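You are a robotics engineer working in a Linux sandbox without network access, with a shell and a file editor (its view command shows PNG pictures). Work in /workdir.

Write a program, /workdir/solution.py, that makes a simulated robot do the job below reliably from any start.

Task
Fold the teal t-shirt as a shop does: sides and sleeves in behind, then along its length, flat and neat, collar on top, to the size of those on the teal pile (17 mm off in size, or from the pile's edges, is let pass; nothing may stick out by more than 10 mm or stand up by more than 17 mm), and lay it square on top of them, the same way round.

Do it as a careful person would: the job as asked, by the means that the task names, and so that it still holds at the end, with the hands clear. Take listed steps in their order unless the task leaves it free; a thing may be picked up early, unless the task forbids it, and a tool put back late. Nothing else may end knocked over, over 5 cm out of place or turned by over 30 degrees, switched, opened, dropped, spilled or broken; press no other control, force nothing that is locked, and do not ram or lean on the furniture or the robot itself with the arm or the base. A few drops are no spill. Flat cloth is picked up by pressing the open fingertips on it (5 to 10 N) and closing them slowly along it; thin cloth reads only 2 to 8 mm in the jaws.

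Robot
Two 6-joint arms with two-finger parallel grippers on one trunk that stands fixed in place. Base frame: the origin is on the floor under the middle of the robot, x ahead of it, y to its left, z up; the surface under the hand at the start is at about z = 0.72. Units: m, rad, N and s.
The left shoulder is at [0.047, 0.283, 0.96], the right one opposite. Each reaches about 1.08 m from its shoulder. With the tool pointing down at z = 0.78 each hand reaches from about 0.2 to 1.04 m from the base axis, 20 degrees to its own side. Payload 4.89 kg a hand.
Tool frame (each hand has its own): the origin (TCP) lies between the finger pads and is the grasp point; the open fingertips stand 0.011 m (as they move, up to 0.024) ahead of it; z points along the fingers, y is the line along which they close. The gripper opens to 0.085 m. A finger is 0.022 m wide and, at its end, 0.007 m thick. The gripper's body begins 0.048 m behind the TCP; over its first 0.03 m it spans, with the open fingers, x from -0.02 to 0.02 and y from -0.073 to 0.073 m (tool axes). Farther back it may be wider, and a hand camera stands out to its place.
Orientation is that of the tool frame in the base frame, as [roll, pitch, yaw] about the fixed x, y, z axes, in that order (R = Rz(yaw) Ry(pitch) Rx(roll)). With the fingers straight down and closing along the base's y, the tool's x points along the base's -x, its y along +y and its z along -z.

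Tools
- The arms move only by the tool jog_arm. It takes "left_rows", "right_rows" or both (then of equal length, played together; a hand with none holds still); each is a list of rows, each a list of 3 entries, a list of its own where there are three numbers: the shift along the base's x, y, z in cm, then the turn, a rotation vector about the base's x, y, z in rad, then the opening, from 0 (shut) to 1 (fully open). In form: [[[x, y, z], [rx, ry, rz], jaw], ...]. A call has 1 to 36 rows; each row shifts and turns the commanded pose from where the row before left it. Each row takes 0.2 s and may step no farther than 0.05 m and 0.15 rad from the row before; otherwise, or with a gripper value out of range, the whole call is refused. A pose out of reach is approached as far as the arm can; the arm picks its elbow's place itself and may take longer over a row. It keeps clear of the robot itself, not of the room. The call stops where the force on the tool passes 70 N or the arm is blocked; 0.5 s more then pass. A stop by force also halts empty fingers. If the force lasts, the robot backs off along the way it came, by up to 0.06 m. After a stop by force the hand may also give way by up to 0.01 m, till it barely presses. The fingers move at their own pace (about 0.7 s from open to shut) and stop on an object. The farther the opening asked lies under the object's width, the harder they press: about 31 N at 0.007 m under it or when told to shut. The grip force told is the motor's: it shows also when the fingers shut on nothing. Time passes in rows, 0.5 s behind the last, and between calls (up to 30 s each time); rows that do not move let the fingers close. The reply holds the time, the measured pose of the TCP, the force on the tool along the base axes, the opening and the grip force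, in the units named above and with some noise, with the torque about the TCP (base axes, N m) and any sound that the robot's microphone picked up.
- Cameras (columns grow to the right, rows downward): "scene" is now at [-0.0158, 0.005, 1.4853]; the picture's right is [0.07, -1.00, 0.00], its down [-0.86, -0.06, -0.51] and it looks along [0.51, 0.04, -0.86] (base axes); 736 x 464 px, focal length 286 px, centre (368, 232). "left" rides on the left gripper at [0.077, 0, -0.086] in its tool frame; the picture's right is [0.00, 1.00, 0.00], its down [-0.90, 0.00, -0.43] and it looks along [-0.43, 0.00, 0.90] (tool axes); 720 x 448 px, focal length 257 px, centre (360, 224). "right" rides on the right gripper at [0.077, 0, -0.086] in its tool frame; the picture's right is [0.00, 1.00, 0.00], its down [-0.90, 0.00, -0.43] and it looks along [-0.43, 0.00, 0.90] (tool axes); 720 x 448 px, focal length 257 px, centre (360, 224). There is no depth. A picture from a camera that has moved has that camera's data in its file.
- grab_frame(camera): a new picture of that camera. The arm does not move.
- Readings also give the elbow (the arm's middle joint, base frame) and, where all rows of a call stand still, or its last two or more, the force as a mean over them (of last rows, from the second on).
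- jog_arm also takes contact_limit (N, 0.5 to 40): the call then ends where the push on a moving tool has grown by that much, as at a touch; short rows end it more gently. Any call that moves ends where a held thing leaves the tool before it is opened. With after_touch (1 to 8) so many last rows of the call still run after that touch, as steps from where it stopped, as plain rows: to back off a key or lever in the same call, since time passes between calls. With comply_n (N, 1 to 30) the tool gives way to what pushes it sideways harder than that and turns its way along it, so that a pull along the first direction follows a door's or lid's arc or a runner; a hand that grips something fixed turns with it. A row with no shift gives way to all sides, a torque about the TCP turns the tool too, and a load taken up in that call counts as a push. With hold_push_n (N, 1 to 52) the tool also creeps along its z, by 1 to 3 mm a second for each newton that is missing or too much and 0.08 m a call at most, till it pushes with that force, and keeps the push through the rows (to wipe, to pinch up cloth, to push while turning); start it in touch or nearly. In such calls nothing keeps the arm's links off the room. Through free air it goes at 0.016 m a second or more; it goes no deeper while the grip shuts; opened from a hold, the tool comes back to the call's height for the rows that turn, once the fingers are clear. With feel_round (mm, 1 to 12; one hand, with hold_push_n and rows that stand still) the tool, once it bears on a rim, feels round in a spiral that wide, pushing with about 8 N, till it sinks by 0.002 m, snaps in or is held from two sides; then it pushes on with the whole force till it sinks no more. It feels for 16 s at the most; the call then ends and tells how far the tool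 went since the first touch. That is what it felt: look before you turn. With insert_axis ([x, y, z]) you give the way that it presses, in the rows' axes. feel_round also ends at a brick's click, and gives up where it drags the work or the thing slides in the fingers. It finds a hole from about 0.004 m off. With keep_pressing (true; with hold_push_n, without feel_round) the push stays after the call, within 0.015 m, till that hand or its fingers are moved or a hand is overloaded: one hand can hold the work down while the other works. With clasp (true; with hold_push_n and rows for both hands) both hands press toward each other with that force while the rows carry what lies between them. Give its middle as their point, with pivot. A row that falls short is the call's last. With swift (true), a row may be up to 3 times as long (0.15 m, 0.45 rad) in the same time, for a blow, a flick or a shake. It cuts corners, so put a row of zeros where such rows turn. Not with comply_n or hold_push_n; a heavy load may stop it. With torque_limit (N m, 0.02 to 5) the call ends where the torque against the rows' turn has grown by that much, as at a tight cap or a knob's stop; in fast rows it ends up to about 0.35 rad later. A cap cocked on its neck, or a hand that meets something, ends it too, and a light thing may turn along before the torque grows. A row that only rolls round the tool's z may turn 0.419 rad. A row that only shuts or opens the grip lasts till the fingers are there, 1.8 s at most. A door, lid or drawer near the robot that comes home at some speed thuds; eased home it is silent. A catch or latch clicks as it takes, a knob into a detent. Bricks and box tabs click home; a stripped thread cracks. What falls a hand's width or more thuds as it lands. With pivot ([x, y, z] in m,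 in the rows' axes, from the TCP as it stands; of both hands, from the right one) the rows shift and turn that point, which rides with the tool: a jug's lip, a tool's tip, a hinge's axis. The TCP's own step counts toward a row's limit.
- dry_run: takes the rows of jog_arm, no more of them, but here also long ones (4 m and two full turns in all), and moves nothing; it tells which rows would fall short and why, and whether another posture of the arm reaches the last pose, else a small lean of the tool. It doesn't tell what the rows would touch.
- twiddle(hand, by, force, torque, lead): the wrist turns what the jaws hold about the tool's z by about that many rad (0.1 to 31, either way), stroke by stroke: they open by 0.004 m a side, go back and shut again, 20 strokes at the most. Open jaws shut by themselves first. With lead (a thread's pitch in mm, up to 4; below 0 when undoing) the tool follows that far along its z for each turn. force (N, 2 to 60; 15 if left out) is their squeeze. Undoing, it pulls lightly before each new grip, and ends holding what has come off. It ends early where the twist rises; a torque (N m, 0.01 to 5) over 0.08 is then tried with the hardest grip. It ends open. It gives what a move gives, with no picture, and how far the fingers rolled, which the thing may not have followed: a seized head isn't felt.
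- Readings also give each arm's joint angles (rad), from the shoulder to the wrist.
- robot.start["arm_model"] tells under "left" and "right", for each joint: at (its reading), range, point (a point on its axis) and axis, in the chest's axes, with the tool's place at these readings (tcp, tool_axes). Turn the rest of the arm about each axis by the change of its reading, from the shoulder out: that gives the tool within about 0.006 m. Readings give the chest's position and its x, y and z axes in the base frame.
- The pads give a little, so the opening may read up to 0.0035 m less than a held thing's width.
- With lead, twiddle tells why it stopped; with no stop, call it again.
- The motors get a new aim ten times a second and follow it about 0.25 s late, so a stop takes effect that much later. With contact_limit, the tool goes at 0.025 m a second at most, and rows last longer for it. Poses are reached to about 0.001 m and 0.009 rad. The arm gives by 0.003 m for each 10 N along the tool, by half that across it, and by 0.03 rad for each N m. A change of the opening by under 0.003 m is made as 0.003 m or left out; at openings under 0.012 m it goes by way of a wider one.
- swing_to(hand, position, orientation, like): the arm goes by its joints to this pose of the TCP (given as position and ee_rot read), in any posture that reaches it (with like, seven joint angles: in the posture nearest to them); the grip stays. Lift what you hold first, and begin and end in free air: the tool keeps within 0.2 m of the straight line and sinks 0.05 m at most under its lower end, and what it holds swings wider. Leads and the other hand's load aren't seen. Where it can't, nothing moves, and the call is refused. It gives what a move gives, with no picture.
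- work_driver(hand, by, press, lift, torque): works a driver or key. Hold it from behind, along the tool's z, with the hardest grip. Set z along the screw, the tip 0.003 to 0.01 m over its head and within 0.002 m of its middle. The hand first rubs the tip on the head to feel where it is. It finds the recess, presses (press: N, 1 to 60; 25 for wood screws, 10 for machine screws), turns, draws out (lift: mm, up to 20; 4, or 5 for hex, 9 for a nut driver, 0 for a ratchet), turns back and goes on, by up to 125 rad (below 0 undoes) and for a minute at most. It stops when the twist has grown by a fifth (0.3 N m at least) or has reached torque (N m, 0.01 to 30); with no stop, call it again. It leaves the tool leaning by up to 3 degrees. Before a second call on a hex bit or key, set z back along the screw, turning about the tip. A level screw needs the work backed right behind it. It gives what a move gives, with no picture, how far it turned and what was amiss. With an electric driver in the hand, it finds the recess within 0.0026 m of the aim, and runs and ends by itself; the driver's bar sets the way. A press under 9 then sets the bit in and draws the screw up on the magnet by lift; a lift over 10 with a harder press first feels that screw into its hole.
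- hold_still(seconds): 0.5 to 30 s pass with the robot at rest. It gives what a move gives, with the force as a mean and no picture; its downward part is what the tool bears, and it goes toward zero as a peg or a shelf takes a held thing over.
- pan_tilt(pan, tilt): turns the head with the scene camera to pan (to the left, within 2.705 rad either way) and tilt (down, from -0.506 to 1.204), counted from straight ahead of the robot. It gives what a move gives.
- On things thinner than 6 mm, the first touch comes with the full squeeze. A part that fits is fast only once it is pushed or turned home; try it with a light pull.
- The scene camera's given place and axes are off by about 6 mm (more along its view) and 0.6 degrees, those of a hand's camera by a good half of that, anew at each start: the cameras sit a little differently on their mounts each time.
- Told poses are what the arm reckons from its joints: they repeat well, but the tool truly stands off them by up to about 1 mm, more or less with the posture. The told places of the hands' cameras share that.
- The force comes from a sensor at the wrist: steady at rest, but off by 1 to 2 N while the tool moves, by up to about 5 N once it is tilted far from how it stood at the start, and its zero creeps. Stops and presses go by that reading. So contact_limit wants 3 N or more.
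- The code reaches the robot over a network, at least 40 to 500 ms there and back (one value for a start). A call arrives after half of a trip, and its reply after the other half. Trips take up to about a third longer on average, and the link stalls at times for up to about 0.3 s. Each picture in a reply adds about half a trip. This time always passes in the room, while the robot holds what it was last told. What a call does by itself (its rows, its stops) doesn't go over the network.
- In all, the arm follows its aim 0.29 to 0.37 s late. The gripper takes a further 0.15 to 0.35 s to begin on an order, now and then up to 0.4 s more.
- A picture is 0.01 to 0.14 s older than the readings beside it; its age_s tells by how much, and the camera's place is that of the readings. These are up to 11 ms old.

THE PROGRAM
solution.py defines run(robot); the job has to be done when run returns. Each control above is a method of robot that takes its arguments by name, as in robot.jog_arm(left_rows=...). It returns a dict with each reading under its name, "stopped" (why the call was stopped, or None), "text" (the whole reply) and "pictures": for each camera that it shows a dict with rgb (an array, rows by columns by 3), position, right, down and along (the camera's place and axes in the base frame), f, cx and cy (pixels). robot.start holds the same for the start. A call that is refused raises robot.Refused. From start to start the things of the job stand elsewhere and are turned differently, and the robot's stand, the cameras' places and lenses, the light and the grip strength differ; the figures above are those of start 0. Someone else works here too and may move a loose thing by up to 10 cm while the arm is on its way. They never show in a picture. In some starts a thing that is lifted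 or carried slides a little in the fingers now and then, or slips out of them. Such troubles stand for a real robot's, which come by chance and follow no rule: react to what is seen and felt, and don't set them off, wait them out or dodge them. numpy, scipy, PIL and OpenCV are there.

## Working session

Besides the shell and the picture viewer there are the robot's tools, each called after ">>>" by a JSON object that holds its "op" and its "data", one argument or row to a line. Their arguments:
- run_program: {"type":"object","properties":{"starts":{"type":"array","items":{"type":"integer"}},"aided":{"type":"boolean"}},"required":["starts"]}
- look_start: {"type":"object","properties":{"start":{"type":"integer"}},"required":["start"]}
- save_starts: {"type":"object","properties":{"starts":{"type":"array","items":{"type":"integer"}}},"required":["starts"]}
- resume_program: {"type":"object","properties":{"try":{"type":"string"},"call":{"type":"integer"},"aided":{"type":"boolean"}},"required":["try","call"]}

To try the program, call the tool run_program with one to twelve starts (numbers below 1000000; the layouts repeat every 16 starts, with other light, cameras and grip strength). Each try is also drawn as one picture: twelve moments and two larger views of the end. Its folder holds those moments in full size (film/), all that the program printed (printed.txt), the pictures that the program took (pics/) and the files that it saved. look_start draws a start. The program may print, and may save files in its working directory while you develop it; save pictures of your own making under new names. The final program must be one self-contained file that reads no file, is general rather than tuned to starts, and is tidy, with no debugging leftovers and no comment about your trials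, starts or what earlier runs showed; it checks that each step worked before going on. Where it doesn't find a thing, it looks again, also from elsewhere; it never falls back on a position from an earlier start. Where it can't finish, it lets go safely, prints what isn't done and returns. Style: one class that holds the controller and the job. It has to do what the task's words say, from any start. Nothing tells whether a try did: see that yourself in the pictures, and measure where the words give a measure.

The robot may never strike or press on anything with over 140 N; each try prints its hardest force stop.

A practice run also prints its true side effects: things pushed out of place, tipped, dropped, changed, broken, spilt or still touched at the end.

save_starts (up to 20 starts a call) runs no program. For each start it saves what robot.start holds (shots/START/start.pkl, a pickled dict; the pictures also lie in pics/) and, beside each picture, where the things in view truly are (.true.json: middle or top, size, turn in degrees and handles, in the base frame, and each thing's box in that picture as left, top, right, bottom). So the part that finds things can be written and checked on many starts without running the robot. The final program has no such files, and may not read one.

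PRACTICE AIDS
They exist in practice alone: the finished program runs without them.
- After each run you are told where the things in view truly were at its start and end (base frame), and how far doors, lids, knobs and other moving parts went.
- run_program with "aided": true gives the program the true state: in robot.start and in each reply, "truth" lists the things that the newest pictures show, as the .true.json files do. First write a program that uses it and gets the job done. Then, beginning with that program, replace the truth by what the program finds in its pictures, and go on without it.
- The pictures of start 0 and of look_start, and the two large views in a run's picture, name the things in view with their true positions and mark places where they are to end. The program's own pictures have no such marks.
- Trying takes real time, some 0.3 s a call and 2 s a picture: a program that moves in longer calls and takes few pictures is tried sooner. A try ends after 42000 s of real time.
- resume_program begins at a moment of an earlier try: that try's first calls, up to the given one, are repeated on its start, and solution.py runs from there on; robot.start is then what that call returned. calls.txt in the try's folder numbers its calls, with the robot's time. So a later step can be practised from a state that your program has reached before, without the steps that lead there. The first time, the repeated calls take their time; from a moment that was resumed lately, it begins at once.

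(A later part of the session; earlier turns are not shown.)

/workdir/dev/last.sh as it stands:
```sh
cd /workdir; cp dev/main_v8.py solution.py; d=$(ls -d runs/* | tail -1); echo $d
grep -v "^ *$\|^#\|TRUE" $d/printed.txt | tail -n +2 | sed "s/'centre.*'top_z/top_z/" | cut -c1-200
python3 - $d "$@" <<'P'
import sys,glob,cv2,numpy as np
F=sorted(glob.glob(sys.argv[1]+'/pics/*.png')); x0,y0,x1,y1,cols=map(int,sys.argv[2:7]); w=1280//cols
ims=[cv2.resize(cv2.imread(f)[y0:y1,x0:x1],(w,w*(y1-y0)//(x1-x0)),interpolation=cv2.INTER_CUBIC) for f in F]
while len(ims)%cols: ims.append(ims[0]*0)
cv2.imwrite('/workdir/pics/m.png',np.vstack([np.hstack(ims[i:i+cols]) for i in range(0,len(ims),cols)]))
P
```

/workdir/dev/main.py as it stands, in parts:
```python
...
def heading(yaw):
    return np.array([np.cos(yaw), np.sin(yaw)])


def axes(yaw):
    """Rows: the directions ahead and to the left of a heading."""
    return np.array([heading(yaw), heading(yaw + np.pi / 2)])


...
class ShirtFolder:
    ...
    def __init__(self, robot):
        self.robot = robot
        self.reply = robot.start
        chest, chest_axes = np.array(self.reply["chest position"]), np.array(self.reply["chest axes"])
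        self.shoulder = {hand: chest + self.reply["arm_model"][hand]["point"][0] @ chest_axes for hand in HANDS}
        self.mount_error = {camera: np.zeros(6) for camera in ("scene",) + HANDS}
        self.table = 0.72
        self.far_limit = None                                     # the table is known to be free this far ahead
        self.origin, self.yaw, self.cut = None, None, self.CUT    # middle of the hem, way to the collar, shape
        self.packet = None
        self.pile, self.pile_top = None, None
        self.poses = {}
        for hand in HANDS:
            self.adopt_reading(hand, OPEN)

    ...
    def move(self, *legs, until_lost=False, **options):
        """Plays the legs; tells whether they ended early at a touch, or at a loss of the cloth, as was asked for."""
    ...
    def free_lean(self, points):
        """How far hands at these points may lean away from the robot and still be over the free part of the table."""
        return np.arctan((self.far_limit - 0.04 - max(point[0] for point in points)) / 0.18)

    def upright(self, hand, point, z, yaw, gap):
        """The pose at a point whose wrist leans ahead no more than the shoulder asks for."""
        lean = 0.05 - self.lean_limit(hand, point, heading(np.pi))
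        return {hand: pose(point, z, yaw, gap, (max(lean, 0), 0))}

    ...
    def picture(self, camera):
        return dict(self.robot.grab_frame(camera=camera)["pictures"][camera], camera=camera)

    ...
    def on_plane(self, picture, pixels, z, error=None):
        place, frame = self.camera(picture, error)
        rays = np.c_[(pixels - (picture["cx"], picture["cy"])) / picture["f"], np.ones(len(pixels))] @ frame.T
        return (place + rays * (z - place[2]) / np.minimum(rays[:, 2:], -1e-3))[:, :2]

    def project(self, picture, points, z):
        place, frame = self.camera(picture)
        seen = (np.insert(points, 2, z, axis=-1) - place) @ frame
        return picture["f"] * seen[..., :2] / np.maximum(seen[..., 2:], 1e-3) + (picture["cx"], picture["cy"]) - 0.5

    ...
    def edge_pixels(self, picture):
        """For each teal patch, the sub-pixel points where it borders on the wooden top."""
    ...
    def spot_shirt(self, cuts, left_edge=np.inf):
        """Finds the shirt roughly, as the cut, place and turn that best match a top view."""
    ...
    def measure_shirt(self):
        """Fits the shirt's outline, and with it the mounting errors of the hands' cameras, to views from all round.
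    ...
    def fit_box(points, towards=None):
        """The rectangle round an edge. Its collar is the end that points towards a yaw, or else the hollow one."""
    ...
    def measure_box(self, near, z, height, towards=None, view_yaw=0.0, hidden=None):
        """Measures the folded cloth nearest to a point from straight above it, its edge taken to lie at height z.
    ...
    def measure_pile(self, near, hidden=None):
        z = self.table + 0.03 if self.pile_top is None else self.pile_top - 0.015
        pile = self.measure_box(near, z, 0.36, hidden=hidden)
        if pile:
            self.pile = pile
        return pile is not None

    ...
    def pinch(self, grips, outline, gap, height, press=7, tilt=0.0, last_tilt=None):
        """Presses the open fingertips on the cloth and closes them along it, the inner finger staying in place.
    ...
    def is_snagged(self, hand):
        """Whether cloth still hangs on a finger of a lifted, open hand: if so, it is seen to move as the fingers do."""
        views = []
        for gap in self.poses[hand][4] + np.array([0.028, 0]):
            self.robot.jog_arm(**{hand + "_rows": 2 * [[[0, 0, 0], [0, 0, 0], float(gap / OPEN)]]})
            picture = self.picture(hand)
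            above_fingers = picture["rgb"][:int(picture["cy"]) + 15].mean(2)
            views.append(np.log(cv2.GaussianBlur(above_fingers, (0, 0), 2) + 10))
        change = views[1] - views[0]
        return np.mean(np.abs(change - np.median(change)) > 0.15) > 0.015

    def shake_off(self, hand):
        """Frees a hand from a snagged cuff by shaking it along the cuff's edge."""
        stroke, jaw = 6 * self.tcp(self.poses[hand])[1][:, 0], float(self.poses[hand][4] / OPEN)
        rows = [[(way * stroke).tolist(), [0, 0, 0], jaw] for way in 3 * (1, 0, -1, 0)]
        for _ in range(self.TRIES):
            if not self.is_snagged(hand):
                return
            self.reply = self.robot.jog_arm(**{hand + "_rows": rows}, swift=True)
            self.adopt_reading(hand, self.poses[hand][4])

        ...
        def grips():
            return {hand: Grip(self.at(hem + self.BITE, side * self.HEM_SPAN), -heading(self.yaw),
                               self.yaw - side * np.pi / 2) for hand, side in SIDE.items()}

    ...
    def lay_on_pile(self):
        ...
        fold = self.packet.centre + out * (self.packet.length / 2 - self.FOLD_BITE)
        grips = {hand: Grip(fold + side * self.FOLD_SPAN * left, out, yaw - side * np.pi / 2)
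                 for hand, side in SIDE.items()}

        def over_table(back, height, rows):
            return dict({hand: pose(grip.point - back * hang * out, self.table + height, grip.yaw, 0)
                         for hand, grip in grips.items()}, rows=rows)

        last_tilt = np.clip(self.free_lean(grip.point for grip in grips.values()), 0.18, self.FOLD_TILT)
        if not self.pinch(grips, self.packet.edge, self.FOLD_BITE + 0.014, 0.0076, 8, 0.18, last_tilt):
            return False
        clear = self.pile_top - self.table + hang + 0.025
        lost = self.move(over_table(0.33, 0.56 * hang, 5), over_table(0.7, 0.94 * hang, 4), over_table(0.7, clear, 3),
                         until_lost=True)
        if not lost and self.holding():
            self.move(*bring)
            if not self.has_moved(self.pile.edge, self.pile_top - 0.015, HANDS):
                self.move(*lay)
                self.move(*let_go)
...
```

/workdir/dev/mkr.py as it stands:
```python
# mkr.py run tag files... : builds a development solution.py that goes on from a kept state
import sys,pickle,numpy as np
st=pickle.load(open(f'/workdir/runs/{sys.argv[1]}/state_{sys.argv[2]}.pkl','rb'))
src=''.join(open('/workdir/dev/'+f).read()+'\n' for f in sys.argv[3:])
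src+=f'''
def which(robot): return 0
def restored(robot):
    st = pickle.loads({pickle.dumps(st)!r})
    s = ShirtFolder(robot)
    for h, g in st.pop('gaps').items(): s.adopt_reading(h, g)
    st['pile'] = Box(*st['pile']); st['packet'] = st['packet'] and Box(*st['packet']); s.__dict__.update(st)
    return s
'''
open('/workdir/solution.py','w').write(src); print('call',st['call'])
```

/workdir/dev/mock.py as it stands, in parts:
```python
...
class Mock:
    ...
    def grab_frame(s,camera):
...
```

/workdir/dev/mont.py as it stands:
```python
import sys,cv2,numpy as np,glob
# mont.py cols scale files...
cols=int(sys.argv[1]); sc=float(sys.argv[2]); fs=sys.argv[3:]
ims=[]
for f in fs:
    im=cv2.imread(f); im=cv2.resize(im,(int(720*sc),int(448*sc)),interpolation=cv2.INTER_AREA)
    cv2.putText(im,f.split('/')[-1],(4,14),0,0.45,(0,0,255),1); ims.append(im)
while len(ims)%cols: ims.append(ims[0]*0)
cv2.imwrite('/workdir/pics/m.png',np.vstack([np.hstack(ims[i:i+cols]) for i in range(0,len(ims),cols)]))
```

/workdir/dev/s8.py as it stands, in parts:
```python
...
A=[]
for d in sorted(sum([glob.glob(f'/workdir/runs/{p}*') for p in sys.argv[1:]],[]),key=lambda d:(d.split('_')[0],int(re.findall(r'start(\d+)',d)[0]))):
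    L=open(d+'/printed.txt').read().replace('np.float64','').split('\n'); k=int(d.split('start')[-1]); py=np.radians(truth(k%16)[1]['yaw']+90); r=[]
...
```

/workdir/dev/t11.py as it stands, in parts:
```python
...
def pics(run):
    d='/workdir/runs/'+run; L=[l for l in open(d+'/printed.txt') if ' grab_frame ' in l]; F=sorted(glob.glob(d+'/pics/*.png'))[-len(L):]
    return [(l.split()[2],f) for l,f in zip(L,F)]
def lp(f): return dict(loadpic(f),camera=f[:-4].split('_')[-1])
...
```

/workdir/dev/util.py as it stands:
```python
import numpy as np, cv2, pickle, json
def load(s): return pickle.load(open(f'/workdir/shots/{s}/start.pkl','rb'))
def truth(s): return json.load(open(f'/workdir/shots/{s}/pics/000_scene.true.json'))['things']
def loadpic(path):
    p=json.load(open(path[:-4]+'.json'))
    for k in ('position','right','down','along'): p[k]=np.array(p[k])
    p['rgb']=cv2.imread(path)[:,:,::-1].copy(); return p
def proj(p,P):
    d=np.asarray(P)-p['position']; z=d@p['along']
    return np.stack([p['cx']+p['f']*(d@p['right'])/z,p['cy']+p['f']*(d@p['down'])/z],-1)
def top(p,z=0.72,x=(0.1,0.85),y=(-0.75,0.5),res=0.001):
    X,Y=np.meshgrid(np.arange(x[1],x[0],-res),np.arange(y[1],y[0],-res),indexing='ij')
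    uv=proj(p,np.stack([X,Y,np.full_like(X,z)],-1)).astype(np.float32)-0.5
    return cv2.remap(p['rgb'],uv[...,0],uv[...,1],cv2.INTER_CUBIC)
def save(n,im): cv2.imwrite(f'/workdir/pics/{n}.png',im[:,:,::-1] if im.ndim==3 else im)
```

View /workdir/pics/m.png

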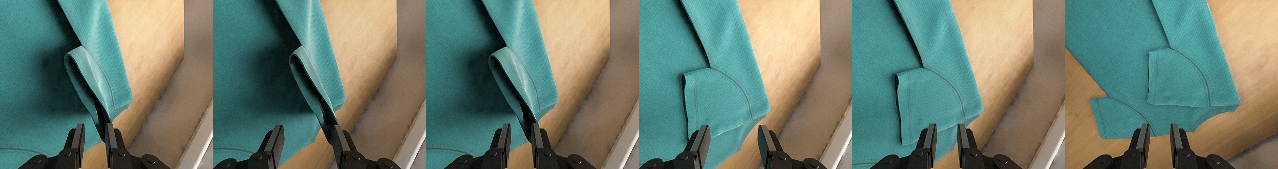

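```bash
cd /workdir/dev; python3 - <<'E'
s=open('main.py').read()
s=s.replace('''        last_tilt = np.clip(self.free_lean(grip.point for grip in grips.values()), 0.18, self.FOLD_TILT)
        if not self.pinch(grips, self.packet.edge, self.FOLD_BITE + 0.014, 0.0076, 8, 0.18, last_tilt):
''','''        lean = np.clip(self.free_lean(grip.point for grip in grips.values()), 0.18, self.FOLD_TILT)
        if not self.pinch(grips, self.packet.edge, self.FOLD_BITE + 0.014, 0.0076, press=8, tilt=0.18, last_tilt=lean):
''')
open('main.py','w').write(s)
E
awk 'length>120' main.py; cp main.py main_v9.py; sed -i 's/main_v8/main_v9/' last.sh; OMP_NUM_THREADS=1 timeout 560 python3 mock.py 2>&1 | tail -30 | cut -c1-110; cp main.py ../solution.py; cd ..; python3 -c "import solution"
```

```text
0 stage 4 moves 66 18s The shirt lies folded on the pile.
1 stage 4 moves 78 28s The shirt lies folded on the pile.
2 stage 4 moves 87 38s The shirt lies folded on the pile.
3 stage 4 moves 67 23s The shirt lies folded on the pile.
4 stage 4 moves 77 25s The shirt lies folded on the pile.
5 stage 4 moves 77 27s The shirt lies folded on the pile.
6 stage 4 moves 78 30s The shirt lies folded on the pile.
7 stage 4 moves 66 23s The shirt lies folded on the pile.
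8 stage 4 moves 77 31s The shirt lies folded on the pile.
9 stage 4 moves 88 36s The shirt lies folded on the pile.
10 stage 4 moves 76 30s The shirt lies folded on the pile.
11 stage 4 moves 66 21s The shirt lies folded on the pile.
12 stage 4 moves 66 24s The shirt lies folded on the pile.
13 stage 4 moves 78 30s The shirt lies folded on the pile.
14 stage 4 moves 67 23s The shirt lies folded on the pile.
15 stage 4 moves 78 33s The shirt lies folded on the pile.
5 stage 4 moves 110 47s fault miss 0 fault miss 1 fault miss 2 fault miss 3
The shirt lies folded on the pile.
5 stage 4 moves 99 40s fault moved 0 fault moved 1 fault moved 2 fault moved 3
The shirt lies folded on the pile.
5 stage 4 moves 117 46s fault slip 0 fault slip 1 fault slip 2 fault slip 3
The shirt lies folded on the pile.
5 stage 4 moves 89 38s fault pile 3
The shirt lies folded on the pile.
5 stage 0 moves 12 7s Not done: folding the left side in, folding the right side in, folding the shirt along i
5 stage 0 moves 5 8s Not done: folding the left side in, folding the right side in, folding the shirt along it
5 stage 3 moves 110 31s fault miss 3 fault miss 3 fault miss 3 fault miss 3 fault miss 3 fault miss 3
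Not done: laying it on the pile, setting it square with the pile's edges. Reason: it did not work in 6 tries.
```

>>> {"op": "run_program", "data": {
  "starts": [81008,81009,81010,81011,81012,81013,81014,81015,81016,81017,81018,81019],
  "aided": false
}}

```text
start 81008: the program ran to its end; ended at 240 s after 109 calls; force stops 0; side effects: none; picture: runs/055_start81008/film.png
truly, at the start (base frame, m): teal t-shirt middle [0.498, -0.064, 0.722], its own corners (two of the hem, then the upper outer ends) [[0.261, -0.223, 0.722], [0.273, 0.11, 0.722], [0.622, 0.184, 0.723], [0.604, -0.321, 0.723]], the middle of its top edge [0.701, -0.071, 0.722], 100% lying open; folded teal t-shirt middle [0.375, -0.444, 0.751], turned -118.0 degrees; folded teal t-shirt middle [0.368, -0.446, 0.73], turned -121.0 degrees
truly, at the end (base frame, m): teal t-shirt middle [0.367, -0.44, 0.773], its own corners (two of the hem, then the upper outer ends) [[0.468, -0.467, 0.77], [0.443, -0.528, 0.773], [0.429, -0.414, 0.775], [0.378, -0.506, 0.775]], the middle of its top edge [0.461, -0.487, 0.765], 26% lying open; folded teal t-shirt middle [0.375, -0.444, 0.751], turned -118.0 degrees; folded teal t-shirt middle [0.368, -0.446, 0.73], turned -121.0 degrees
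The shirt lies folded on the pile.

start 81009: the program ran to its end; ended at 253 s after 123 calls; force stops 0; side effects: none; picture: runs/055_start81009/film.png
truly, at the start (base frame, m): teal t-shirt middle [0.454, 0.044, 0.722], its own corners (two of the hem, then the upper outer ends) [[0.225, -0.126, 0.722], [0.22, 0.206, 0.722], [0.564, 0.298, 0.723], [0.573, -0.206, 0.723]], the middle of its top edge [0.657, 0.048, 0.722], 100% lying open; folded teal t-shirt middle [0.43, -0.378, 0.751], turned -118.0 degrees; folded teal t-shirt middle [0.423, -0.38, 0.73], turned -120.0 degrees
truly, at the end (base frame, m): teal t-shirt middle [0.419, -0.372, 0.774], its own corners (two of the hem, then the upper outer ends) [[0.522, -0.394, 0.769], [0.492, -0.442, 0.778], [0.476, -0.335, 0.783], [0.425, -0.44, 0.775]], the middle of its top edge [0.518, -0.426, 0.768], 26% lying open; folded teal t-shirt middle [0.43, -0.378, 0.751], turned -118.0 degrees; folded teal t-shirt middle [0.423, -0.38, 0.73], turned -120.0 degrees
The shirt lies folded on the pile.

start 81010: the program ran to its end; ended at 266 s after 128 calls; force stops 0; side effects: none; picture: runs/055_start81010/film.png
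truly, at the start (base frame, m): teal t-shirt middle [0.482, 0.011, 0.722], its own corners (two of the hem, then the upper outer ends) [[0.275, -0.186, 0.722], [0.23, 0.144, 0.722], [0.562, 0.276, 0.723], [0.63, -0.224, 0.723]], the middle of its top edge [0.683, 0.038, 0.722], 100% lying open; folded teal t-shirt middle [0.337, -0.272, 0.751], turned -88.0 degrees; folded teal t-shirt middle [0.336, -0.28, 0.73], turned -91.0 degrees
truly, at the end (base frame, m): teal t-shirt middle [0.328, -0.273, 0.774], its own corners (two of the hem, then the upper outer ends) [[0.422, -0.245, 0.767], [0.424, -0.307, 0.766], [0.371, -0.225, 0.776], [0.368, -0.329, 0.772]], the middle of its top edge [0.445, -0.272, 0.763], 27% lying open; folded teal t-shirt middle [0.337, -0.272, 0.751], turned -88.0 degrees; folded teal t-shirt middle [0.336, -0.28, 0.73], turned -91.0 degrees
The shirt lies folded on the pile.

start 81011: the program ran to its end; ended at 209 s after 103 calls; force stops 0; side effects: none; picture: runs/055_start81011/film.png
truly, at the start (base frame, m): teal t-shirt middle [0.504, 0.003, 0.722], its own corners (two of the hem, then the upper outer ends) [[0.255, -0.136, 0.722], [0.293, 0.195, 0.722], [0.647, 0.241, 0.723], [0.589, -0.261, 0.723]], the middle of its top edge [0.706, -0.02, 0.722], 100% lying open; folded teal t-shirt middle [0.527, -0.438, 0.751], turned -114.0 degrees; folded teal t-shirt middle [0.521, -0.44, 0.73], turned -117.0 degrees
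truly, at the end (base frame, m): teal t-shirt middle [0.525, -0.438, 0.774], its own corners (two of the hem, then the upper outer ends) [[0.623, -0.456, 0.771], [0.6, -0.515, 0.767], [0.591, -0.416, 0.785], [0.559, -0.495, 0.771]], the middle of its top edge [0.623, -0.488, 0.764], 28% lying open; folded teal t-shirt middle [0.527, -0.438, 0.751], turned -114.0 degrees; folded teal t-shirt middle [0.521, -0.44, 0.73], turned -117.0 degrees
Not done: setting it square with the pile's edges. Reason: its far, left, near and right edges lie [ 7. 10. -3. 12.] mm beyond the pile's.

start 81012: the program ran to its end; ended at 258 s after 126 calls; force stops 0; side effects: none; picture: runs/055_start81012/film.png
truly, at the start (base frame, m): teal t-shirt middle [0.452, 0.02, 0.722], its own corners (two of the hem, then the upper outer ends) [[0.241, -0.173, 0.722], [0.203, 0.158, 0.722], [0.537, 0.284, 0.723], [0.596, -0.218, 0.723]], the middle of its top edge [0.653, 0.043, 0.722], 100% lying open; folded teal t-shirt middle [0.375, -0.397, 0.751], turned -87.0 degrees; folded teal t-shirt middle [0.375, -0.404, 0.73], turned -90.0 degrees
truly, at the end (base frame, m): teal t-shirt middle [0.364, -0.396, 0.774], its own corners (two of the hem, then the upper outer ends) [[0.454, -0.329, 0.766], [0.47, -0.427, 0.766], [0.405, -0.343, 0.784], [0.413, -0.438, 0.775]], the middle of its top edge [0.478, -0.393, 0.763], 28% lying open; folded teal t-shirt middle [0.375, -0.397, 0.751], turned -87.0 degrees; folded teal t-shirt middle [0.375, -0.404, 0.73], turned -90.0 degrees
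Not done: setting it square with the pile's edges. Reason: its far, left, near and right edges lie [ 4. 15.  5.  4.] mm beyond the pile's.

start 81013: the program ran to its end; ended at 259 s after 127 calls; force stops 0; side effects: none; picture: runs/055_start81013/film.png
truly, at the start (base frame, m): teal t-shirt middle [0.422, 0.018, 0.722], its own corners (two of the hem, then the upper outer ends) [[0.193, -0.151, 0.722], [0.189, 0.182, 0.722], [0.534, 0.272, 0.723], [0.54, -0.233, 0.723]], the middle of its top edge [0.625, 0.02, 0.722], 100% lying open; folded teal t-shirt middle [0.5, -0.449, 0.751], turned -85.0 degrees; folded teal t-shirt middle [0.502, -0.455, 0.73], turned -88.0 degrees
truly, at the end (base frame, m): teal t-shirt middle [0.489, -0.449, 0.774], its own corners (two of the hem, then the upper outer ends) [[0.577, -0.405, 0.779], [0.598, -0.475, 0.767], [0.53, -0.393, 0.775], [0.533, -0.503, 0.772]], the middle of its top edge [0.596, -0.438, 0.764], 26% lying open; folded teal t-shirt middle [0.5, -0.449, 0.751], turned -85.0 degrees; folded teal t-shirt middle [0.502, -0.455, 0.73], turned -88.0 degrees
The shirt lies folded on the pile.

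start 81014: the program ran to its end; ended at 297 s after 122 calls; force stops 0; side effects: none; picture: runs/055_start81014/film.png
truly, at the start (base frame, m): teal t-shirt middle [0.472, 0.02, 0.722], its own corners (two of the hem, then the upper outer ends) [[0.217, -0.107, 0.722], [0.27, 0.222, 0.722], [0.626, 0.25, 0.723], [0.545, -0.248, 0.723]], the middle of its top edge [0.672, -0.013, 0.722], 100% lying open; folded teal t-shirt middle [0.394, -0.455, 0.751], turned -86.0 degrees
truly, at the end (base frame, m): teal t-shirt middle [0.382, -0.455, 0.774], its own corners (two of the hem, then the upper outer ends) [[0.476, -0.417, 0.771], [0.48, -0.469, 0.77], [0.416, -0.394, 0.775], [0.428, -0.509, 0.772]], the middle of its top edge [0.498, -0.45, 0.763], 26% lying open; folded teal t-shirt middle [0.394, -0.455, 0.751], turned -86.0 degrees; folded teal t-shirt middle [0.396, -0.461, 0.73], turned -88.0 degrees
The shirt lies folded on the pile.

start 81015: the program ran to its end; ended at 204 s after 101 calls; force stops 0; side effects: none; picture: runs/055_start81015/film.png
truly, at the start (base frame, m): teal t-shirt middle [0.477, 0.01, 0.722], its own corners (two of the hem, then the upper outer ends) [[0.238, -0.146, 0.722], [0.254, 0.187, 0.722], [0.604, 0.256, 0.723], [0.58, -0.248, 0.723]], the middle of its top edge [0.68, 0.0, 0.722], 100% lying open; folded teal t-shirt middle [0.462, -0.446, 0.751], turned -97.0 degrees; folded teal t-shirt middle [0.46, -0.46, 0.73], turned -99.0 degrees
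truly, at the end (base frame, m): teal t-shirt middle [0.451, -0.444, 0.773], its own corners (two of the hem, then the upper outer ends) [[0.549, -0.437, 0.776], [0.545, -0.487, 0.773], [0.501, -0.401, 0.774], [0.484, -0.504, 0.772]], the middle of its top edge [0.565, -0.463, 0.764], 27% lying open; folded teal t-shirt middle [0.462, -0.446, 0.751], turned -97.0 degrees; folded teal t-shirt middle [0.46, -0.46, 0.73], turned -99.0 degrees
The shirt lies folded on the pile.

start 81016: the program ran to its end; ended at 301 s after 133 calls; force stops 0; side effects: none; picture: runs/055_start81016/film.png
truly, at the start (base frame, m): teal t-shirt middle [0.483, 0.018, 0.722], its own corners (two of the hem, then the upper outer ends) [[0.225, -0.104, 0.722], [0.286, 0.224, 0.722], [0.642, 0.245, 0.723], [0.55, -0.251, 0.723]], the middle of its top edge [0.682, -0.019, 0.722], 100% lying open; folded teal t-shirt middle [0.419, -0.368, 0.751], turned -95.0 degrees; folded teal t-shirt middle [0.417, -0.381, 0.73], turned -98.0 degrees
truly, at the end (base frame, m): teal t-shirt middle [0.409, -0.368, 0.773], its own corners (two of the hem, then the upper outer ends) [[0.514, -0.332, 0.767], [0.508, -0.421, 0.766], [0.456, -0.323, 0.778], [0.455, -0.417, 0.772]], the middle of its top edge [0.52, -0.377, 0.763], 27% lying open; folded teal t-shirt middle [0.419, -0.368, 0.751], turned -95.0 degrees; folded teal t-shirt middle [0.417, -0.381, 0.73], turned -98.0 degrees
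The shirt lies folded on the pile.

start 81017: the program ran to its end; ended at 406 s after 187 calls; force stops 0; side effects: none; picture: runs/055_start81017/film.png
truly, at the start (base frame, m): teal t-shirt middle [0.434, -0.13, 0.722], its own corners (two of the hem, then the upper outer ends) [[0.24, -0.339, 0.722], [0.174, -0.012, 0.722], [0.497, 0.14, 0.723], [0.596, -0.354, 0.723]], the middle of its top edge [0.633, -0.09, 0.722], 100% lying open; folded teal t-shirt middle [0.36, -0.528, 0.751], turned -62.0 degrees; folded teal t-shirt middle [0.363, -0.539, 0.73], turned -65.0 degrees
truly, at the end (base frame, m): teal t-shirt middle [0.342, -0.534, 0.775], its own corners (two of the hem, then the upper outer ends) [[0.41, -0.481, 0.767], [0.439, -0.528, 0.766], [0.355, -0.474, 0.775], [0.4, -0.569, 0.776]], the middle of its top edge [0.447, -0.475, 0.763], 26% lying open; folded teal t-shirt middle [0.36, -0.528, 0.751], turned -62.0 degrees; folded teal t-shirt middle [0.363, -0.539, 0.73], turned -65.0 degrees
Not done: setting it square with the pile's edges. Reason: its far, left, near and right edges lie [ 1.  0. 10. -4.] mm beyond the pile's.

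start 81018: the program ran to its end; ended at 250 s after 123 calls; force stops 0; side effects: none; picture: runs/055_start81018/film.png
truly, at the start (base frame, m): teal t-shirt middle [0.502, -0.118, 0.722], its own corners (two of the hem, then the upper outer ends) [[0.235, -0.218, 0.722], [0.322, 0.104, 0.722], [0.679, 0.096, 0.723], [0.547, -0.391, 0.723]], the middle of its top edge [0.698, -0.171, 0.722], 100% lying open; folded teal t-shirt middle [0.427, -0.501, 0.751], turned -97.0 degrees; folded teal t-shirt middle [0.425, -0.516, 0.73], turned -100.0 degrees
truly, at the end (base frame, m): teal t-shirt middle [0.413, -0.498, 0.773], its own corners (two of the hem, then the upper outer ends) [[0.508, -0.495, 0.773], [0.514, -0.536, 0.773], [0.463, -0.45, 0.775], [0.441, -0.559, 0.777]], the middle of its top edge [0.527, -0.514, 0.766], 27% lying open; folded teal t-shirt middle [0.427, -0.501, 0.751], turned -97.0 degrees; folded teal t-shirt middle [0.425, -0.516, 0.73], turned -100.0 degrees
The shirt lies folded on the pile.

start 81019: the program ran to its end; ended at 214 s after 99 calls; force stops 0; side effects: none; picture: runs/055_start81019/film.png
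truly, at the start (base frame, m): teal t-shirt middle [0.514, 0.096, 0.722], its own corners (two of the hem, then the upper outer ends) [[0.287, -0.077, 0.722], [0.278, 0.256, 0.722], [0.622, 0.351, 0.723], [0.636, -0.153, 0.723]], the middle of its top edge [0.717, 0.102, 0.722], 100% lying open; folded teal t-shirt middle [0.469, -0.328, 0.751], turned -92.0 degrees; folded teal t-shirt middle [0.467, -0.338, 0.73], turned -94.0 degrees
truly, at the end (base frame, m): teal t-shirt middle [0.455, -0.326, 0.774], its own corners (two of the hem, then the upper outer ends) [[0.553, -0.298, 0.766], [0.549, -0.359, 0.776], [0.501, -0.271, 0.78], [0.497, -0.384, 0.773]], the middle of its top edge [0.566, -0.328, 0.764], 27% lying open; folded teal t-shirt middle [0.469, -0.328, 0.751], turned -92.0 degrees; folded teal t-shirt middle [0.467, -0.338, 0.73], turned -94.0 degrees
The shirt lies folded on the pile.
```

```bash
cd /workdir/dev; python3 tv3.py 055 4 0.0008
```

```text
055_start81008 beyond the pile: far -0 left +2 near -3 right -0  size off -3 x +1
055_start81009 beyond the pile: far -5 left -3 near -2 right -6  size off -7 x -9
055_start81010 beyond the pile: far -0 left -2 near -0 right +6  size off -0 x +4
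055_start81011 beyond the pile: far +3 left +7 near -6 right +13  size off -3 x +20
055_start81012 beyond the pile: far -2 left +12 near +2 right +5  size off +1 x +17
055_start81013 beyond the pile: far -6 left +2 near -2 right -1  size off -8 x +1
055_start81014 beyond the pile: far -2 left -1 near +3 right -2  size off +1 x -3
055_start81015 beyond the pile: far -3 left -3 near +3 right +4  size off -0 x +1
055_start81016 beyond the pile: far -3 left +6 near +1 right +4  size off -3 x +10
055_start81017 beyond the pile: far -5 left -1 near +9 right -7  size off +5 x -8
055_start81018 beyond the pile: far -2 left -1 near +9 right -2  size off +7 x -3
055_start81019 beyond the pile: far -9 left +2 near +3 right -2  size off -6 x +1
```

View /workdir/pics/t.png

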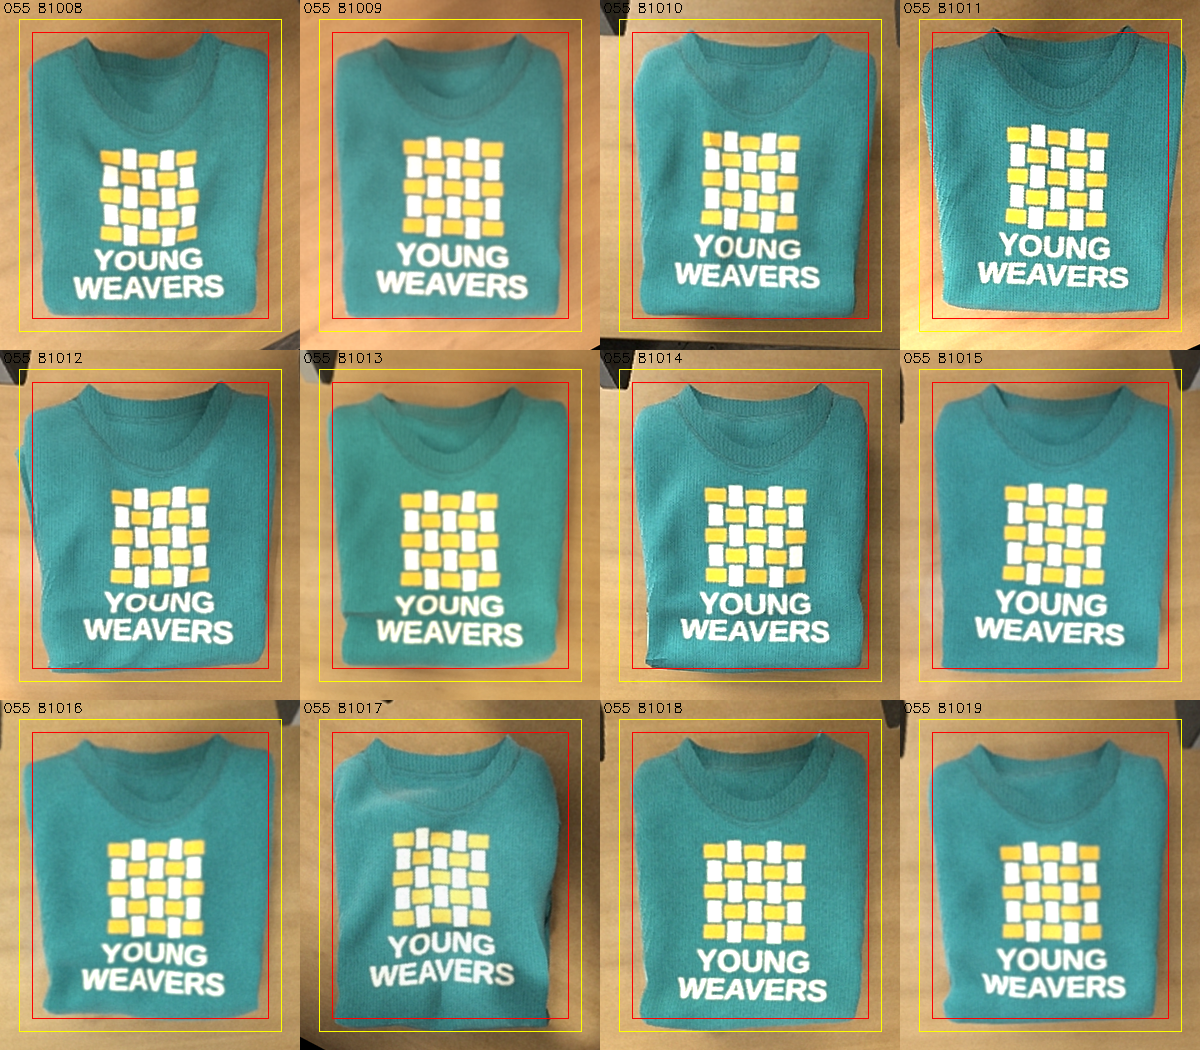

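```bash
cd /workdir/dev; cat t11.py | head -30; cat > s9.py <<'E'
# snag test readings in unaided tries
from t11 import *
import json
for d in sorted(sum([glob.glob(f'/workdir/runs/{p}*') for p in sys.argv[1:]],[])):
    F=sorted(glob.glob(d+'/pics/*.png'))[3:]; J=[json.load(open(f[:-3]+'json')) for f in F]; out=[]; i=0
    while i<len(F)-1:
        if F[i][-8:]==F[i+1][-8:] and 'scene' not in F[i] and np.linalg.norm(np.subtract(J[i]['position'],J[i+1]['position']))<0.001 and J[i]['position'][2]<0.93:
            A,B=(np.log(cv2.GaussianBlur(cv2.imread(f)[:239].mean(2),(0,0),2)+10) for f in F[i:i+2]); D=B-A; D=np.abs(D-np.median(D))
            out.append('%s %.3f/%.3f'%(F[i].split('/')[-1][:5],(D>0.15).mean(),(D>0.3).mean())); i+=1
        i+=1
    print(d[-5:],' | '.join(out))
E
python3 s9.py 055 053 054
```

```text
# shows what has_moved saw
import sys,glob,re,pickle
from util import *
import main
def pics(run):
    d='/workdir/runs/'+run; L=[l for l in open(d+'/printed.txt') if ' grab_frame ' in l]; F=sorted(glob.glob(d+'/pics/*.png'))[-len(L):]
    return [(l.split()[2],f) for l,f in zip(L,F)]
def lp(f): return dict(loadpic(f),camera=f[:-4].split('_')[-1])
def folder(run,tag):
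    class R: start=load(0)
    s=main.ShirtFolder(R); st=pickle.load(open(f'/workdir/runs/{run}/state_{tag}.pkl','rb')); s.__dict__.update(st); s.pile=main.Box(*s.pile); s.packet=s.packet and main.Box(*s.packet); return s
if __name__=='__main__':
  ims=[]
  for run,key,tag in (('030_start0','fold_length/pinch','strip'),('030_start8','lay_on_pile/has_moved','spun'),('030_start7','lay_on_pile/pinch','spun')):
    P=pics(run); s=folder(run,tag); i=[j for j,(w,f) in enumerate(P) if key in w][0]
    if tag=='strip':
        s.look_down=lambda *a:lp(P[i-1][1]); ref=s.measure_box(s.at(0.225,0),s.table+0.005,0.3,s.yaw).edge; z=s.table+0.008
    elif 'pinch' in key: ref=s.packet.edge; z=s.table+0.008
    else: ref=s.pile.edge; z=s.pile_top-0.015
    for w,f in P[i:i+2]:
        p=lp(f); im=p['rgb'].copy(); cv2.polylines(im,[np.rint(s.project(p,ref,z)).astype(np.int32)],True,(255,255,0),1)
        for px in s.edge_pixels(p):
            for a,q in zip(px,s.on_plane(p,px,z)):
                dd=cv2.pointPolygonTest(ref.astype(np.float32),tuple(q),True); cv2.circle(im,tuple(a.astype(int).tolist()),1,(255,0,0) if dd>0.012 else (0,0,255),-1)
        ims.append(cv2.resize(im,None,fx=0.75,fy=0.75,interpolation=cv2.INTER_AREA))
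  save('m',np.vstack([np.hstack(ims[i:i+2]) for i in range(0,len(ims),2)]))
73017 112_l 0.000/0.000
tart6 078_l 0.000/0.000
81008 040_l 0.000/0.000 | 065_r 0.000/0.000
81009 068_l 0.000/0.000 | 092_r 0.000/0.000
81010 068_l 0.000/0.000 | 092_r 0.000/0.000
81011 041_l 0.000/0.000 | 065_r 0.000/0.000
81012 064_l 0.000/0.000 | 088_r 0.000/0.000
81013 066_l 0.000/0.000 | 090_r 0.000/0.000
81014 070_l 0.000/0.000 | 094_r 0.000/0.000
81015 042_l 0.000/0.000 | 067_r 0.000/0.000
81016 072_l 0.000/0.000 | 097_r 0.000/0.000
81017 104_l 0.007/0.000 | 126_r 0.049/0.018 | 132_r 0.049/0.016 | 137_r 0.049/0.016 | 143_r 0.048/0.016 | 148_r 0.048/0.016 | 154_r 0.048/0.016
81018 068_l 0.000/0.000 | 091_r 0.000/0.000
81019 041_l 0.000/0.000 | 066_r 0.000/0.000
```

```bash
cd /workdir; python3 dev/mont.py 3 0.58 $(ls runs/055_start81017/pics/*.png | awk -F/ '$4>="126" && $4<"131"') $(ls runs/055_start81017/pics/*.png | awk -F/ '$4>="154"' | head -3) $(ls runs/055_start81017/pics/*.png | tail -3 | head -1); ls runs/055_start81017/pics/*.png | awk -F/ '$4>="154" {printf "%s ",$4}'
```

```text
154_right.png 156_right.png 162_right.png 164_left.png 165_right.png 170_left.png 171_right.png 179_right.png 181_right.png 187_right.png 189_right.png 191_right.png 195_left.png 196_right.png 202_left.png 203_right.png 209_right.png 215_right.png 221_right.png 
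```

View /workdir/pics/m.png

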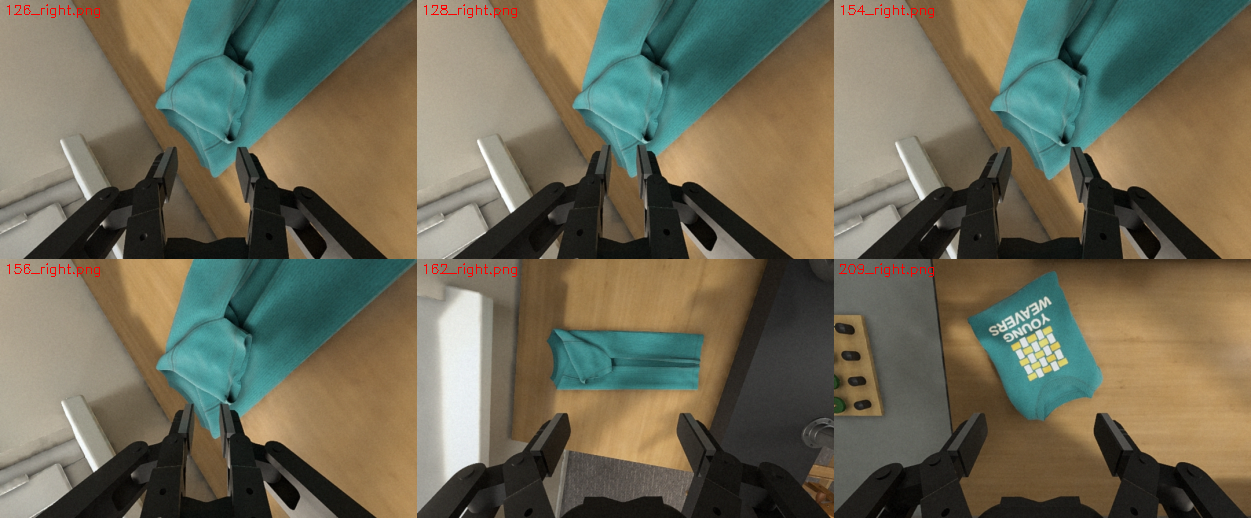

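```bash
cd /workdir/dev; python3 - <<'E'
import glob,cv2,numpy as np
def diff(a,b):
    A,B=(np.log(cv2.imread(f)[:239].mean(2)+10) for f in (a,b)); D=B-A; D=np.abs(cv2.GaussianBlur(D,(0,0),2)-cv2.GaussianBlur(D,(0,0),5))
    return [round(float((D>t).mean()),4) for t in (0.03,0.05,0.07,0.1)]
for r in ('053_start73017','054_start6'):
    F=sorted(glob.glob(f'../runs/{r}/pics/*.png')); print('snag',diff(*F[1:3]),'free',diff(*F[3:5]))
import json
for d in sorted(glob.glob('../runs/055*')):
    F=sorted(glob.glob(d+'/pics/*.png'))[3:]; J=[json.load(open(f[:-3]+'json'))['position'] for f in F]
    R=[diff(*F[i:i+2]) for i in range(len(F)-1) if F[i][-8:]==F[i+1][-8:] and np.linalg.norm(np.subtract(J[i],J[i+1]))<0.001 and J[i][2]<0.93]
    print(d[-5:],np.max(R,0))
E
cat > st.py <<'E'
# st.py runs : the stages of unaided tries, rectified
from t11 import *
rows=[]
for d in sorted(sum([glob.glob(f'/workdir/runs/{p}*') for p in sys.argv[1:]],[])):
    F=sorted(glob.glob(d+'/pics/*.png'))[3:]
    class R: start=load(0)
    s=main.ShirtFolder(R); it=iter(F); s.move=lambda *a,**k:None; s.picture=lambda c:lp(next(it))
    s.spot_shirt([s.CUT]); assert s.measure_shirt()
    L=[i for i,f in enumerate(F) if 'left' in f]; t=truth(int(d.split('start')[-1])%16)[1]; py=np.radians(t['yaw']+90)
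    ims=[]; txt=[]
    for i,z,yaw in ((L[-4]-1,0.725,0),(L[-3]+2,0.728,0),(L[-2]-1,0.728,np.pi),(L[-1]+2,0.774,py),(len(F)-1,0.774,py)):
        p=lp(F[i]); B=[s.fit_box(s.on_plane(p,px,z),yaw) for px in s.edge_pixels(p)]; mid=s.on_plane(p,np.array([[360,180.]]),z)[0]
        b=min([b for b in B if b and b.width>0.1],key=lambda b:np.linalg.norm(b.centre-mid)); c,yaw=b.centre+main.heading(b.yaw)*(b.length/2-0.1145),b.yaw
        u,v=main.axes(yaw)@(b.edge-c).T; txt.append('%3.0f/%3.0f x %3.0f'%(np.ptp(v[u>0.04])*1e3,np.ptp(v[(u<-0.06)&(u>-0.11)])*1e3,b.length*1e3))
        if z>0.75: c,yaw=t['centre'][:2],py
        res,hx,hy=0.001,0.14,0.125; U,V=np.meshgrid(hx-res*np.arange(280),hy-res*np.arange(250),indexing='ij')
        uv=s.project(p,np.stack([U,V],-1)@main.axes(yaw)+c,z).astype(np.float32); im=cv2.remap(p['rgb'],uv[...,0],uv[...,1],cv2.INTER_CUBIC)
        cv2.rectangle(im,(30,25),(220,255),(255,0,0),1); cv2.putText(im,d[-5:],(3,12),0,0.45,(0,0,0),1); ims.append(im)
    print(d[-14:],' | '.join(txt)); rows.append(np.hstack(ims))
save('t',np.vstack(rows[:4]))
E
python3 st.py 055_start81011 055_start81012 055_start81017
```

```text
snag [0.1086, 0.0853, 0.0725, 0.0593] free [0.0009, 0.0002, 0.0001, 0.0]
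snag [0.111, 0.0882, 0.076, 0.0654] free [0.0033, 0.0008, 0.0001, 0.0]
81008 [0.0003 0.0001 0.     0.    ]
81009 [0.0008 0.     0.     0.    ]
81010 [0.0024 0.0006 0.0003 0.0002]
81011 [0.0023 0.0006 0.0003 0.0002]
81012 [0.0022 0.0007 0.0004 0.0002]
81013 [0.0002 0.     0.     0.    ]
81014 [0.0005 0.0001 0.     0.    ]
81015 [0.0024 0.0006 0.0002 0.    ]
81016 [0.0008 0.0002 0.0001 0.    ]
81017 [0.0288 0.0137 0.0075 0.0032]
81018 [0.0041 0.001  0.0003 0.    ]
81019 [0.002  0.0005 0.0002 0.0001]
055_start81011 179/176 x 453 | 183/180 x 224 | 185/175 x 226 | 212/180 x 230 | 212/180 x 230
055_start81012 180/175 x 452 | 184/178 x 222 | 185/176 x 224 | 202/181 x 231 | 209/182 x 231
055_start81017 176/171 x 449 | 179/178 x 223 | 179/173 x 225 | 184/176 x 236 | 183/172 x 236
```

View /workdir/pics/t.png

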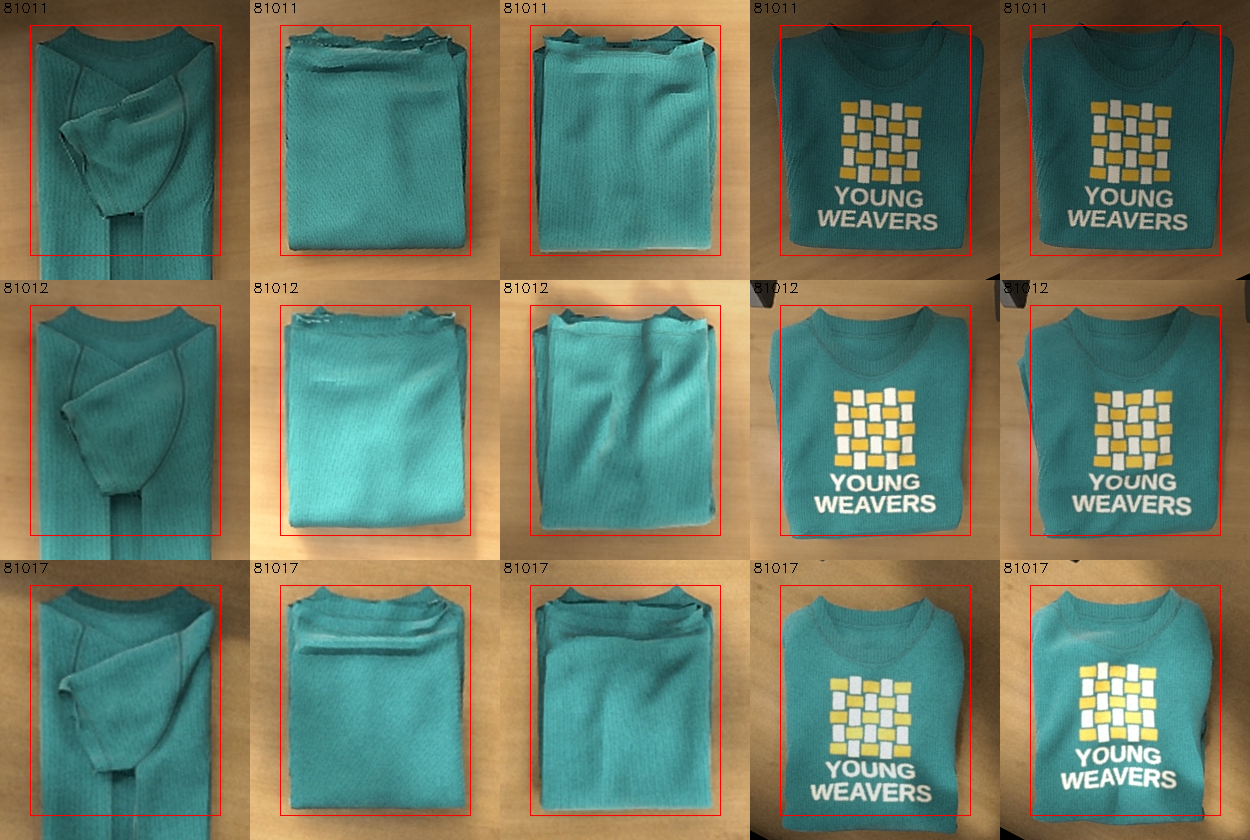

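```bash
cd /workdir/dev; python3 - <<'E'
s=open('main.py').read()
old=s[s.index('            above_fingers = picture["rgb"]'):s.index('    def shake_off')]
s=s.replace(old,'''            views.append(np.log(picture["rgb"][:int(picture["cy"]) + 15].mean(2) + 10))
        sharp, soft = (cv2.GaussianBlur(views[1] - views[0], (0, 0), blur) for blur in (2, 5))
        return np.mean(np.abs(sharp - soft) > 0.1) > 0.015

''')
s=s.replace('''"""Whether cloth still hangs on a finger of a lifted, open hand: if so, it is seen to move as the fingers do."""''','''"""Whether cloth still hangs on a finger of a lifted, open hand. If so, the picture above the fingers changes
        sharply as they move; their shadows change it only softly."""''')
open('main.py','w').write(s)
E
cat > mku.py <<'E'
# mku.py run : keeps the state of an unaided try as it was after the laying
from t11 import *
d='/workdir/runs/'+sys.argv[1]; F=sorted(glob.glob(d+'/pics/*.png'))[3:]
class R: start=load(0)
s=main.ShirtFolder(R); it=iter(F); s.move=lambda *a,**k:None; s.picture=lambda c:lp(next(it))
s.spot_shirt([s.CUT]); assert s.measure_shirt()
L=[i for i,f in enumerate(F) if 'left' in f]; t=truth(int(d.split('start')[-1])%16)[1]
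s.pile_top=0.762; s.look_down=lambda *a:lp(F[L[-2]-2]); assert s.measure_pile(np.array(t['centre'][:2]))
G=[int(l.split()[0]) for l in open(d+'/calls.txt') if 'grab_frame' in l]
st={k:getattr(s,k) for k in ('table','mount_error','pile_top')}; st.update(pile=tuple(s.pile),packet=None,gaps=dict(left=0.085,right=0.085),call=G[L[-1]+2-len(F)],far_limit=0.72)
pickle.dump(st,open(d+'/state_laid.pkl','wb')); print(s.pile[:4],t['centre'],st['call'])
E
python3 mku.py 055_start81011; python3 mku.py 055_start81012; python3 mku.py 055_start81017; python3 mku.py 042_start47010; python3 mku.py 042_start31015
cat > r6.py <<'E'
def look(s, tag):
    laid = s.measure_box(s.pile.centre, s.pile_top + 0.012, 0.23, s.pile.yaw)
    o = s.robot.r.grab_frame(camera='right'); p = dict(o['pictures']['right'], camera='right')
    t = [t for t in o['truth'] if t['name'] == 'teal t-shirt'][0]
    e = (laid.edge - s.pile.centre) @ axes(s.pile.yaw).T; h = np.array([s.pile.length, s.pile.width]) / 2
    print('>>', tag, np.round(1e3 * np.r_[e.max(0) - h, -e.min(0) - h]), t['top_z'], [(q['centre'][:2], q['yaw']) for q in o['truth'] if q['name'].startswith('folded')][:1])
    U, V = np.meshgrid(0.14 - 0.001 * np.arange(280), 0.125 - 0.001 * np.arange(250), indexing='ij')
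    uv = s.project(p, np.stack([U, V], -1) @ axes(s.pile.yaw) + s.pile.centre, 0.774).astype(np.float32)
    im = cv2.remap(p['rgb'], uv, None, cv2.INTER_CUBIC); im = np.clip(im * (150 / np.median(im[..., 1])), 0, 255).astype(np.uint8); cv2.rectangle(im, (30, 25), (220, 255), (255, 0, 0), 1)
    s.ims = getattr(s, 'ims', []) + [im]; cv2.imwrite('stages.png', np.hstack(s.ims)[..., ::-1])
    return e
def tuck(s, e, side, inside=0.006, gap=0.04, low=-0.006, high=0.002):
    u, v = (e * (1, side))[(e[:, 1] * side).argmax()]
    u = np.clip(u, -0.07, 0.085 - gap / 2 - 0.005)
    def at(across, rise, rows):
        point = s.pile.centre + np.array([u, side * (across + 0.011)]) @ axes(s.pile.yaw)
        return dict(s.upright('right', point, s.pile_top + rise, s.pile.yaw + np.pi / 2, gap), rows=rows)
    w = s.pile.width / 2
    s.move(at(v + 0.012, 0.06, 1), at(v + 0.012, low, 4), at(w + 0.004, low, 4), at(w + 0.002, high, 2), at(w - inside, high, 3), {}, at(w + 0.015, high, 3), at(w + 0.02, 0.08, 1))
E
cat > p.py <<'E'
def experiment(robot, k):
    s = restored(robot); e = look(s, 'laid')
    for side, inside in ((-1, 0.004), (1, 0.004), (-1, 0.012), (1, 0.012)):
        tuck(s, e, side, inside); e = look(s, f'tuck {side} {inside}')
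E
cat > last2.sh <<'E'
cd /workdir; cp dev/main_v9.py solution.py; d=$(ls -d runs/* | tail -1); echo $d; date
grep -v "^ *$\|^#\|TRUE\|^M " $d/printed.txt | cut -c1-200; cp $(find $d -name stages.png) pics/m.png
E
cd ..; python3 dev/mkr.py 055_start81011 laid main.py trace.py r6.py p.py
```

```text
(array([ 0.52638404, -0.43887516]), np.float64(-0.41949554508404496), np.float64(0.2261611042281888), np.float64(0.1833158005745791)) [0.527, -0.438, 0.751] 100
(array([ 0.37376821, -0.39848022]), np.float64(0.0495655281396572), np.float64(0.22545973561411672), np.float64(0.18258940136554863)) [0.375, -0.397, 0.751] 118
(array([ 0.35680545, -0.52813958]), np.float64(0.4941601850977193), np.float64(0.22407654286260864), np.float64(0.1811104615901794)) [0.36, -0.528, 0.751] 174
(array([ 0.33568172, -0.27203392]), np.float64(0.036056224305218265), np.float64(0.22416875876382833), np.float64(0.18171907198099618)) [0.337, -0.272, 0.751] 109
(array([ 0.46120282, -0.44731085]), np.float64(-0.11478638737320424), np.float64(0.22423202676372328), np.float64(0.1817857911854628)) [0.462, -0.446, 0.751] 89
call 100
```

```bash
cd /workdir; sed -i 's|    w = s.pile.width / 2$|    w = s.pile.width / 2 + 0.002|' dev/r6.py; python3 dev/mkr.py 055_start81011 laid main.py trace.py r6.py p.py
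```

```text
call 100
```

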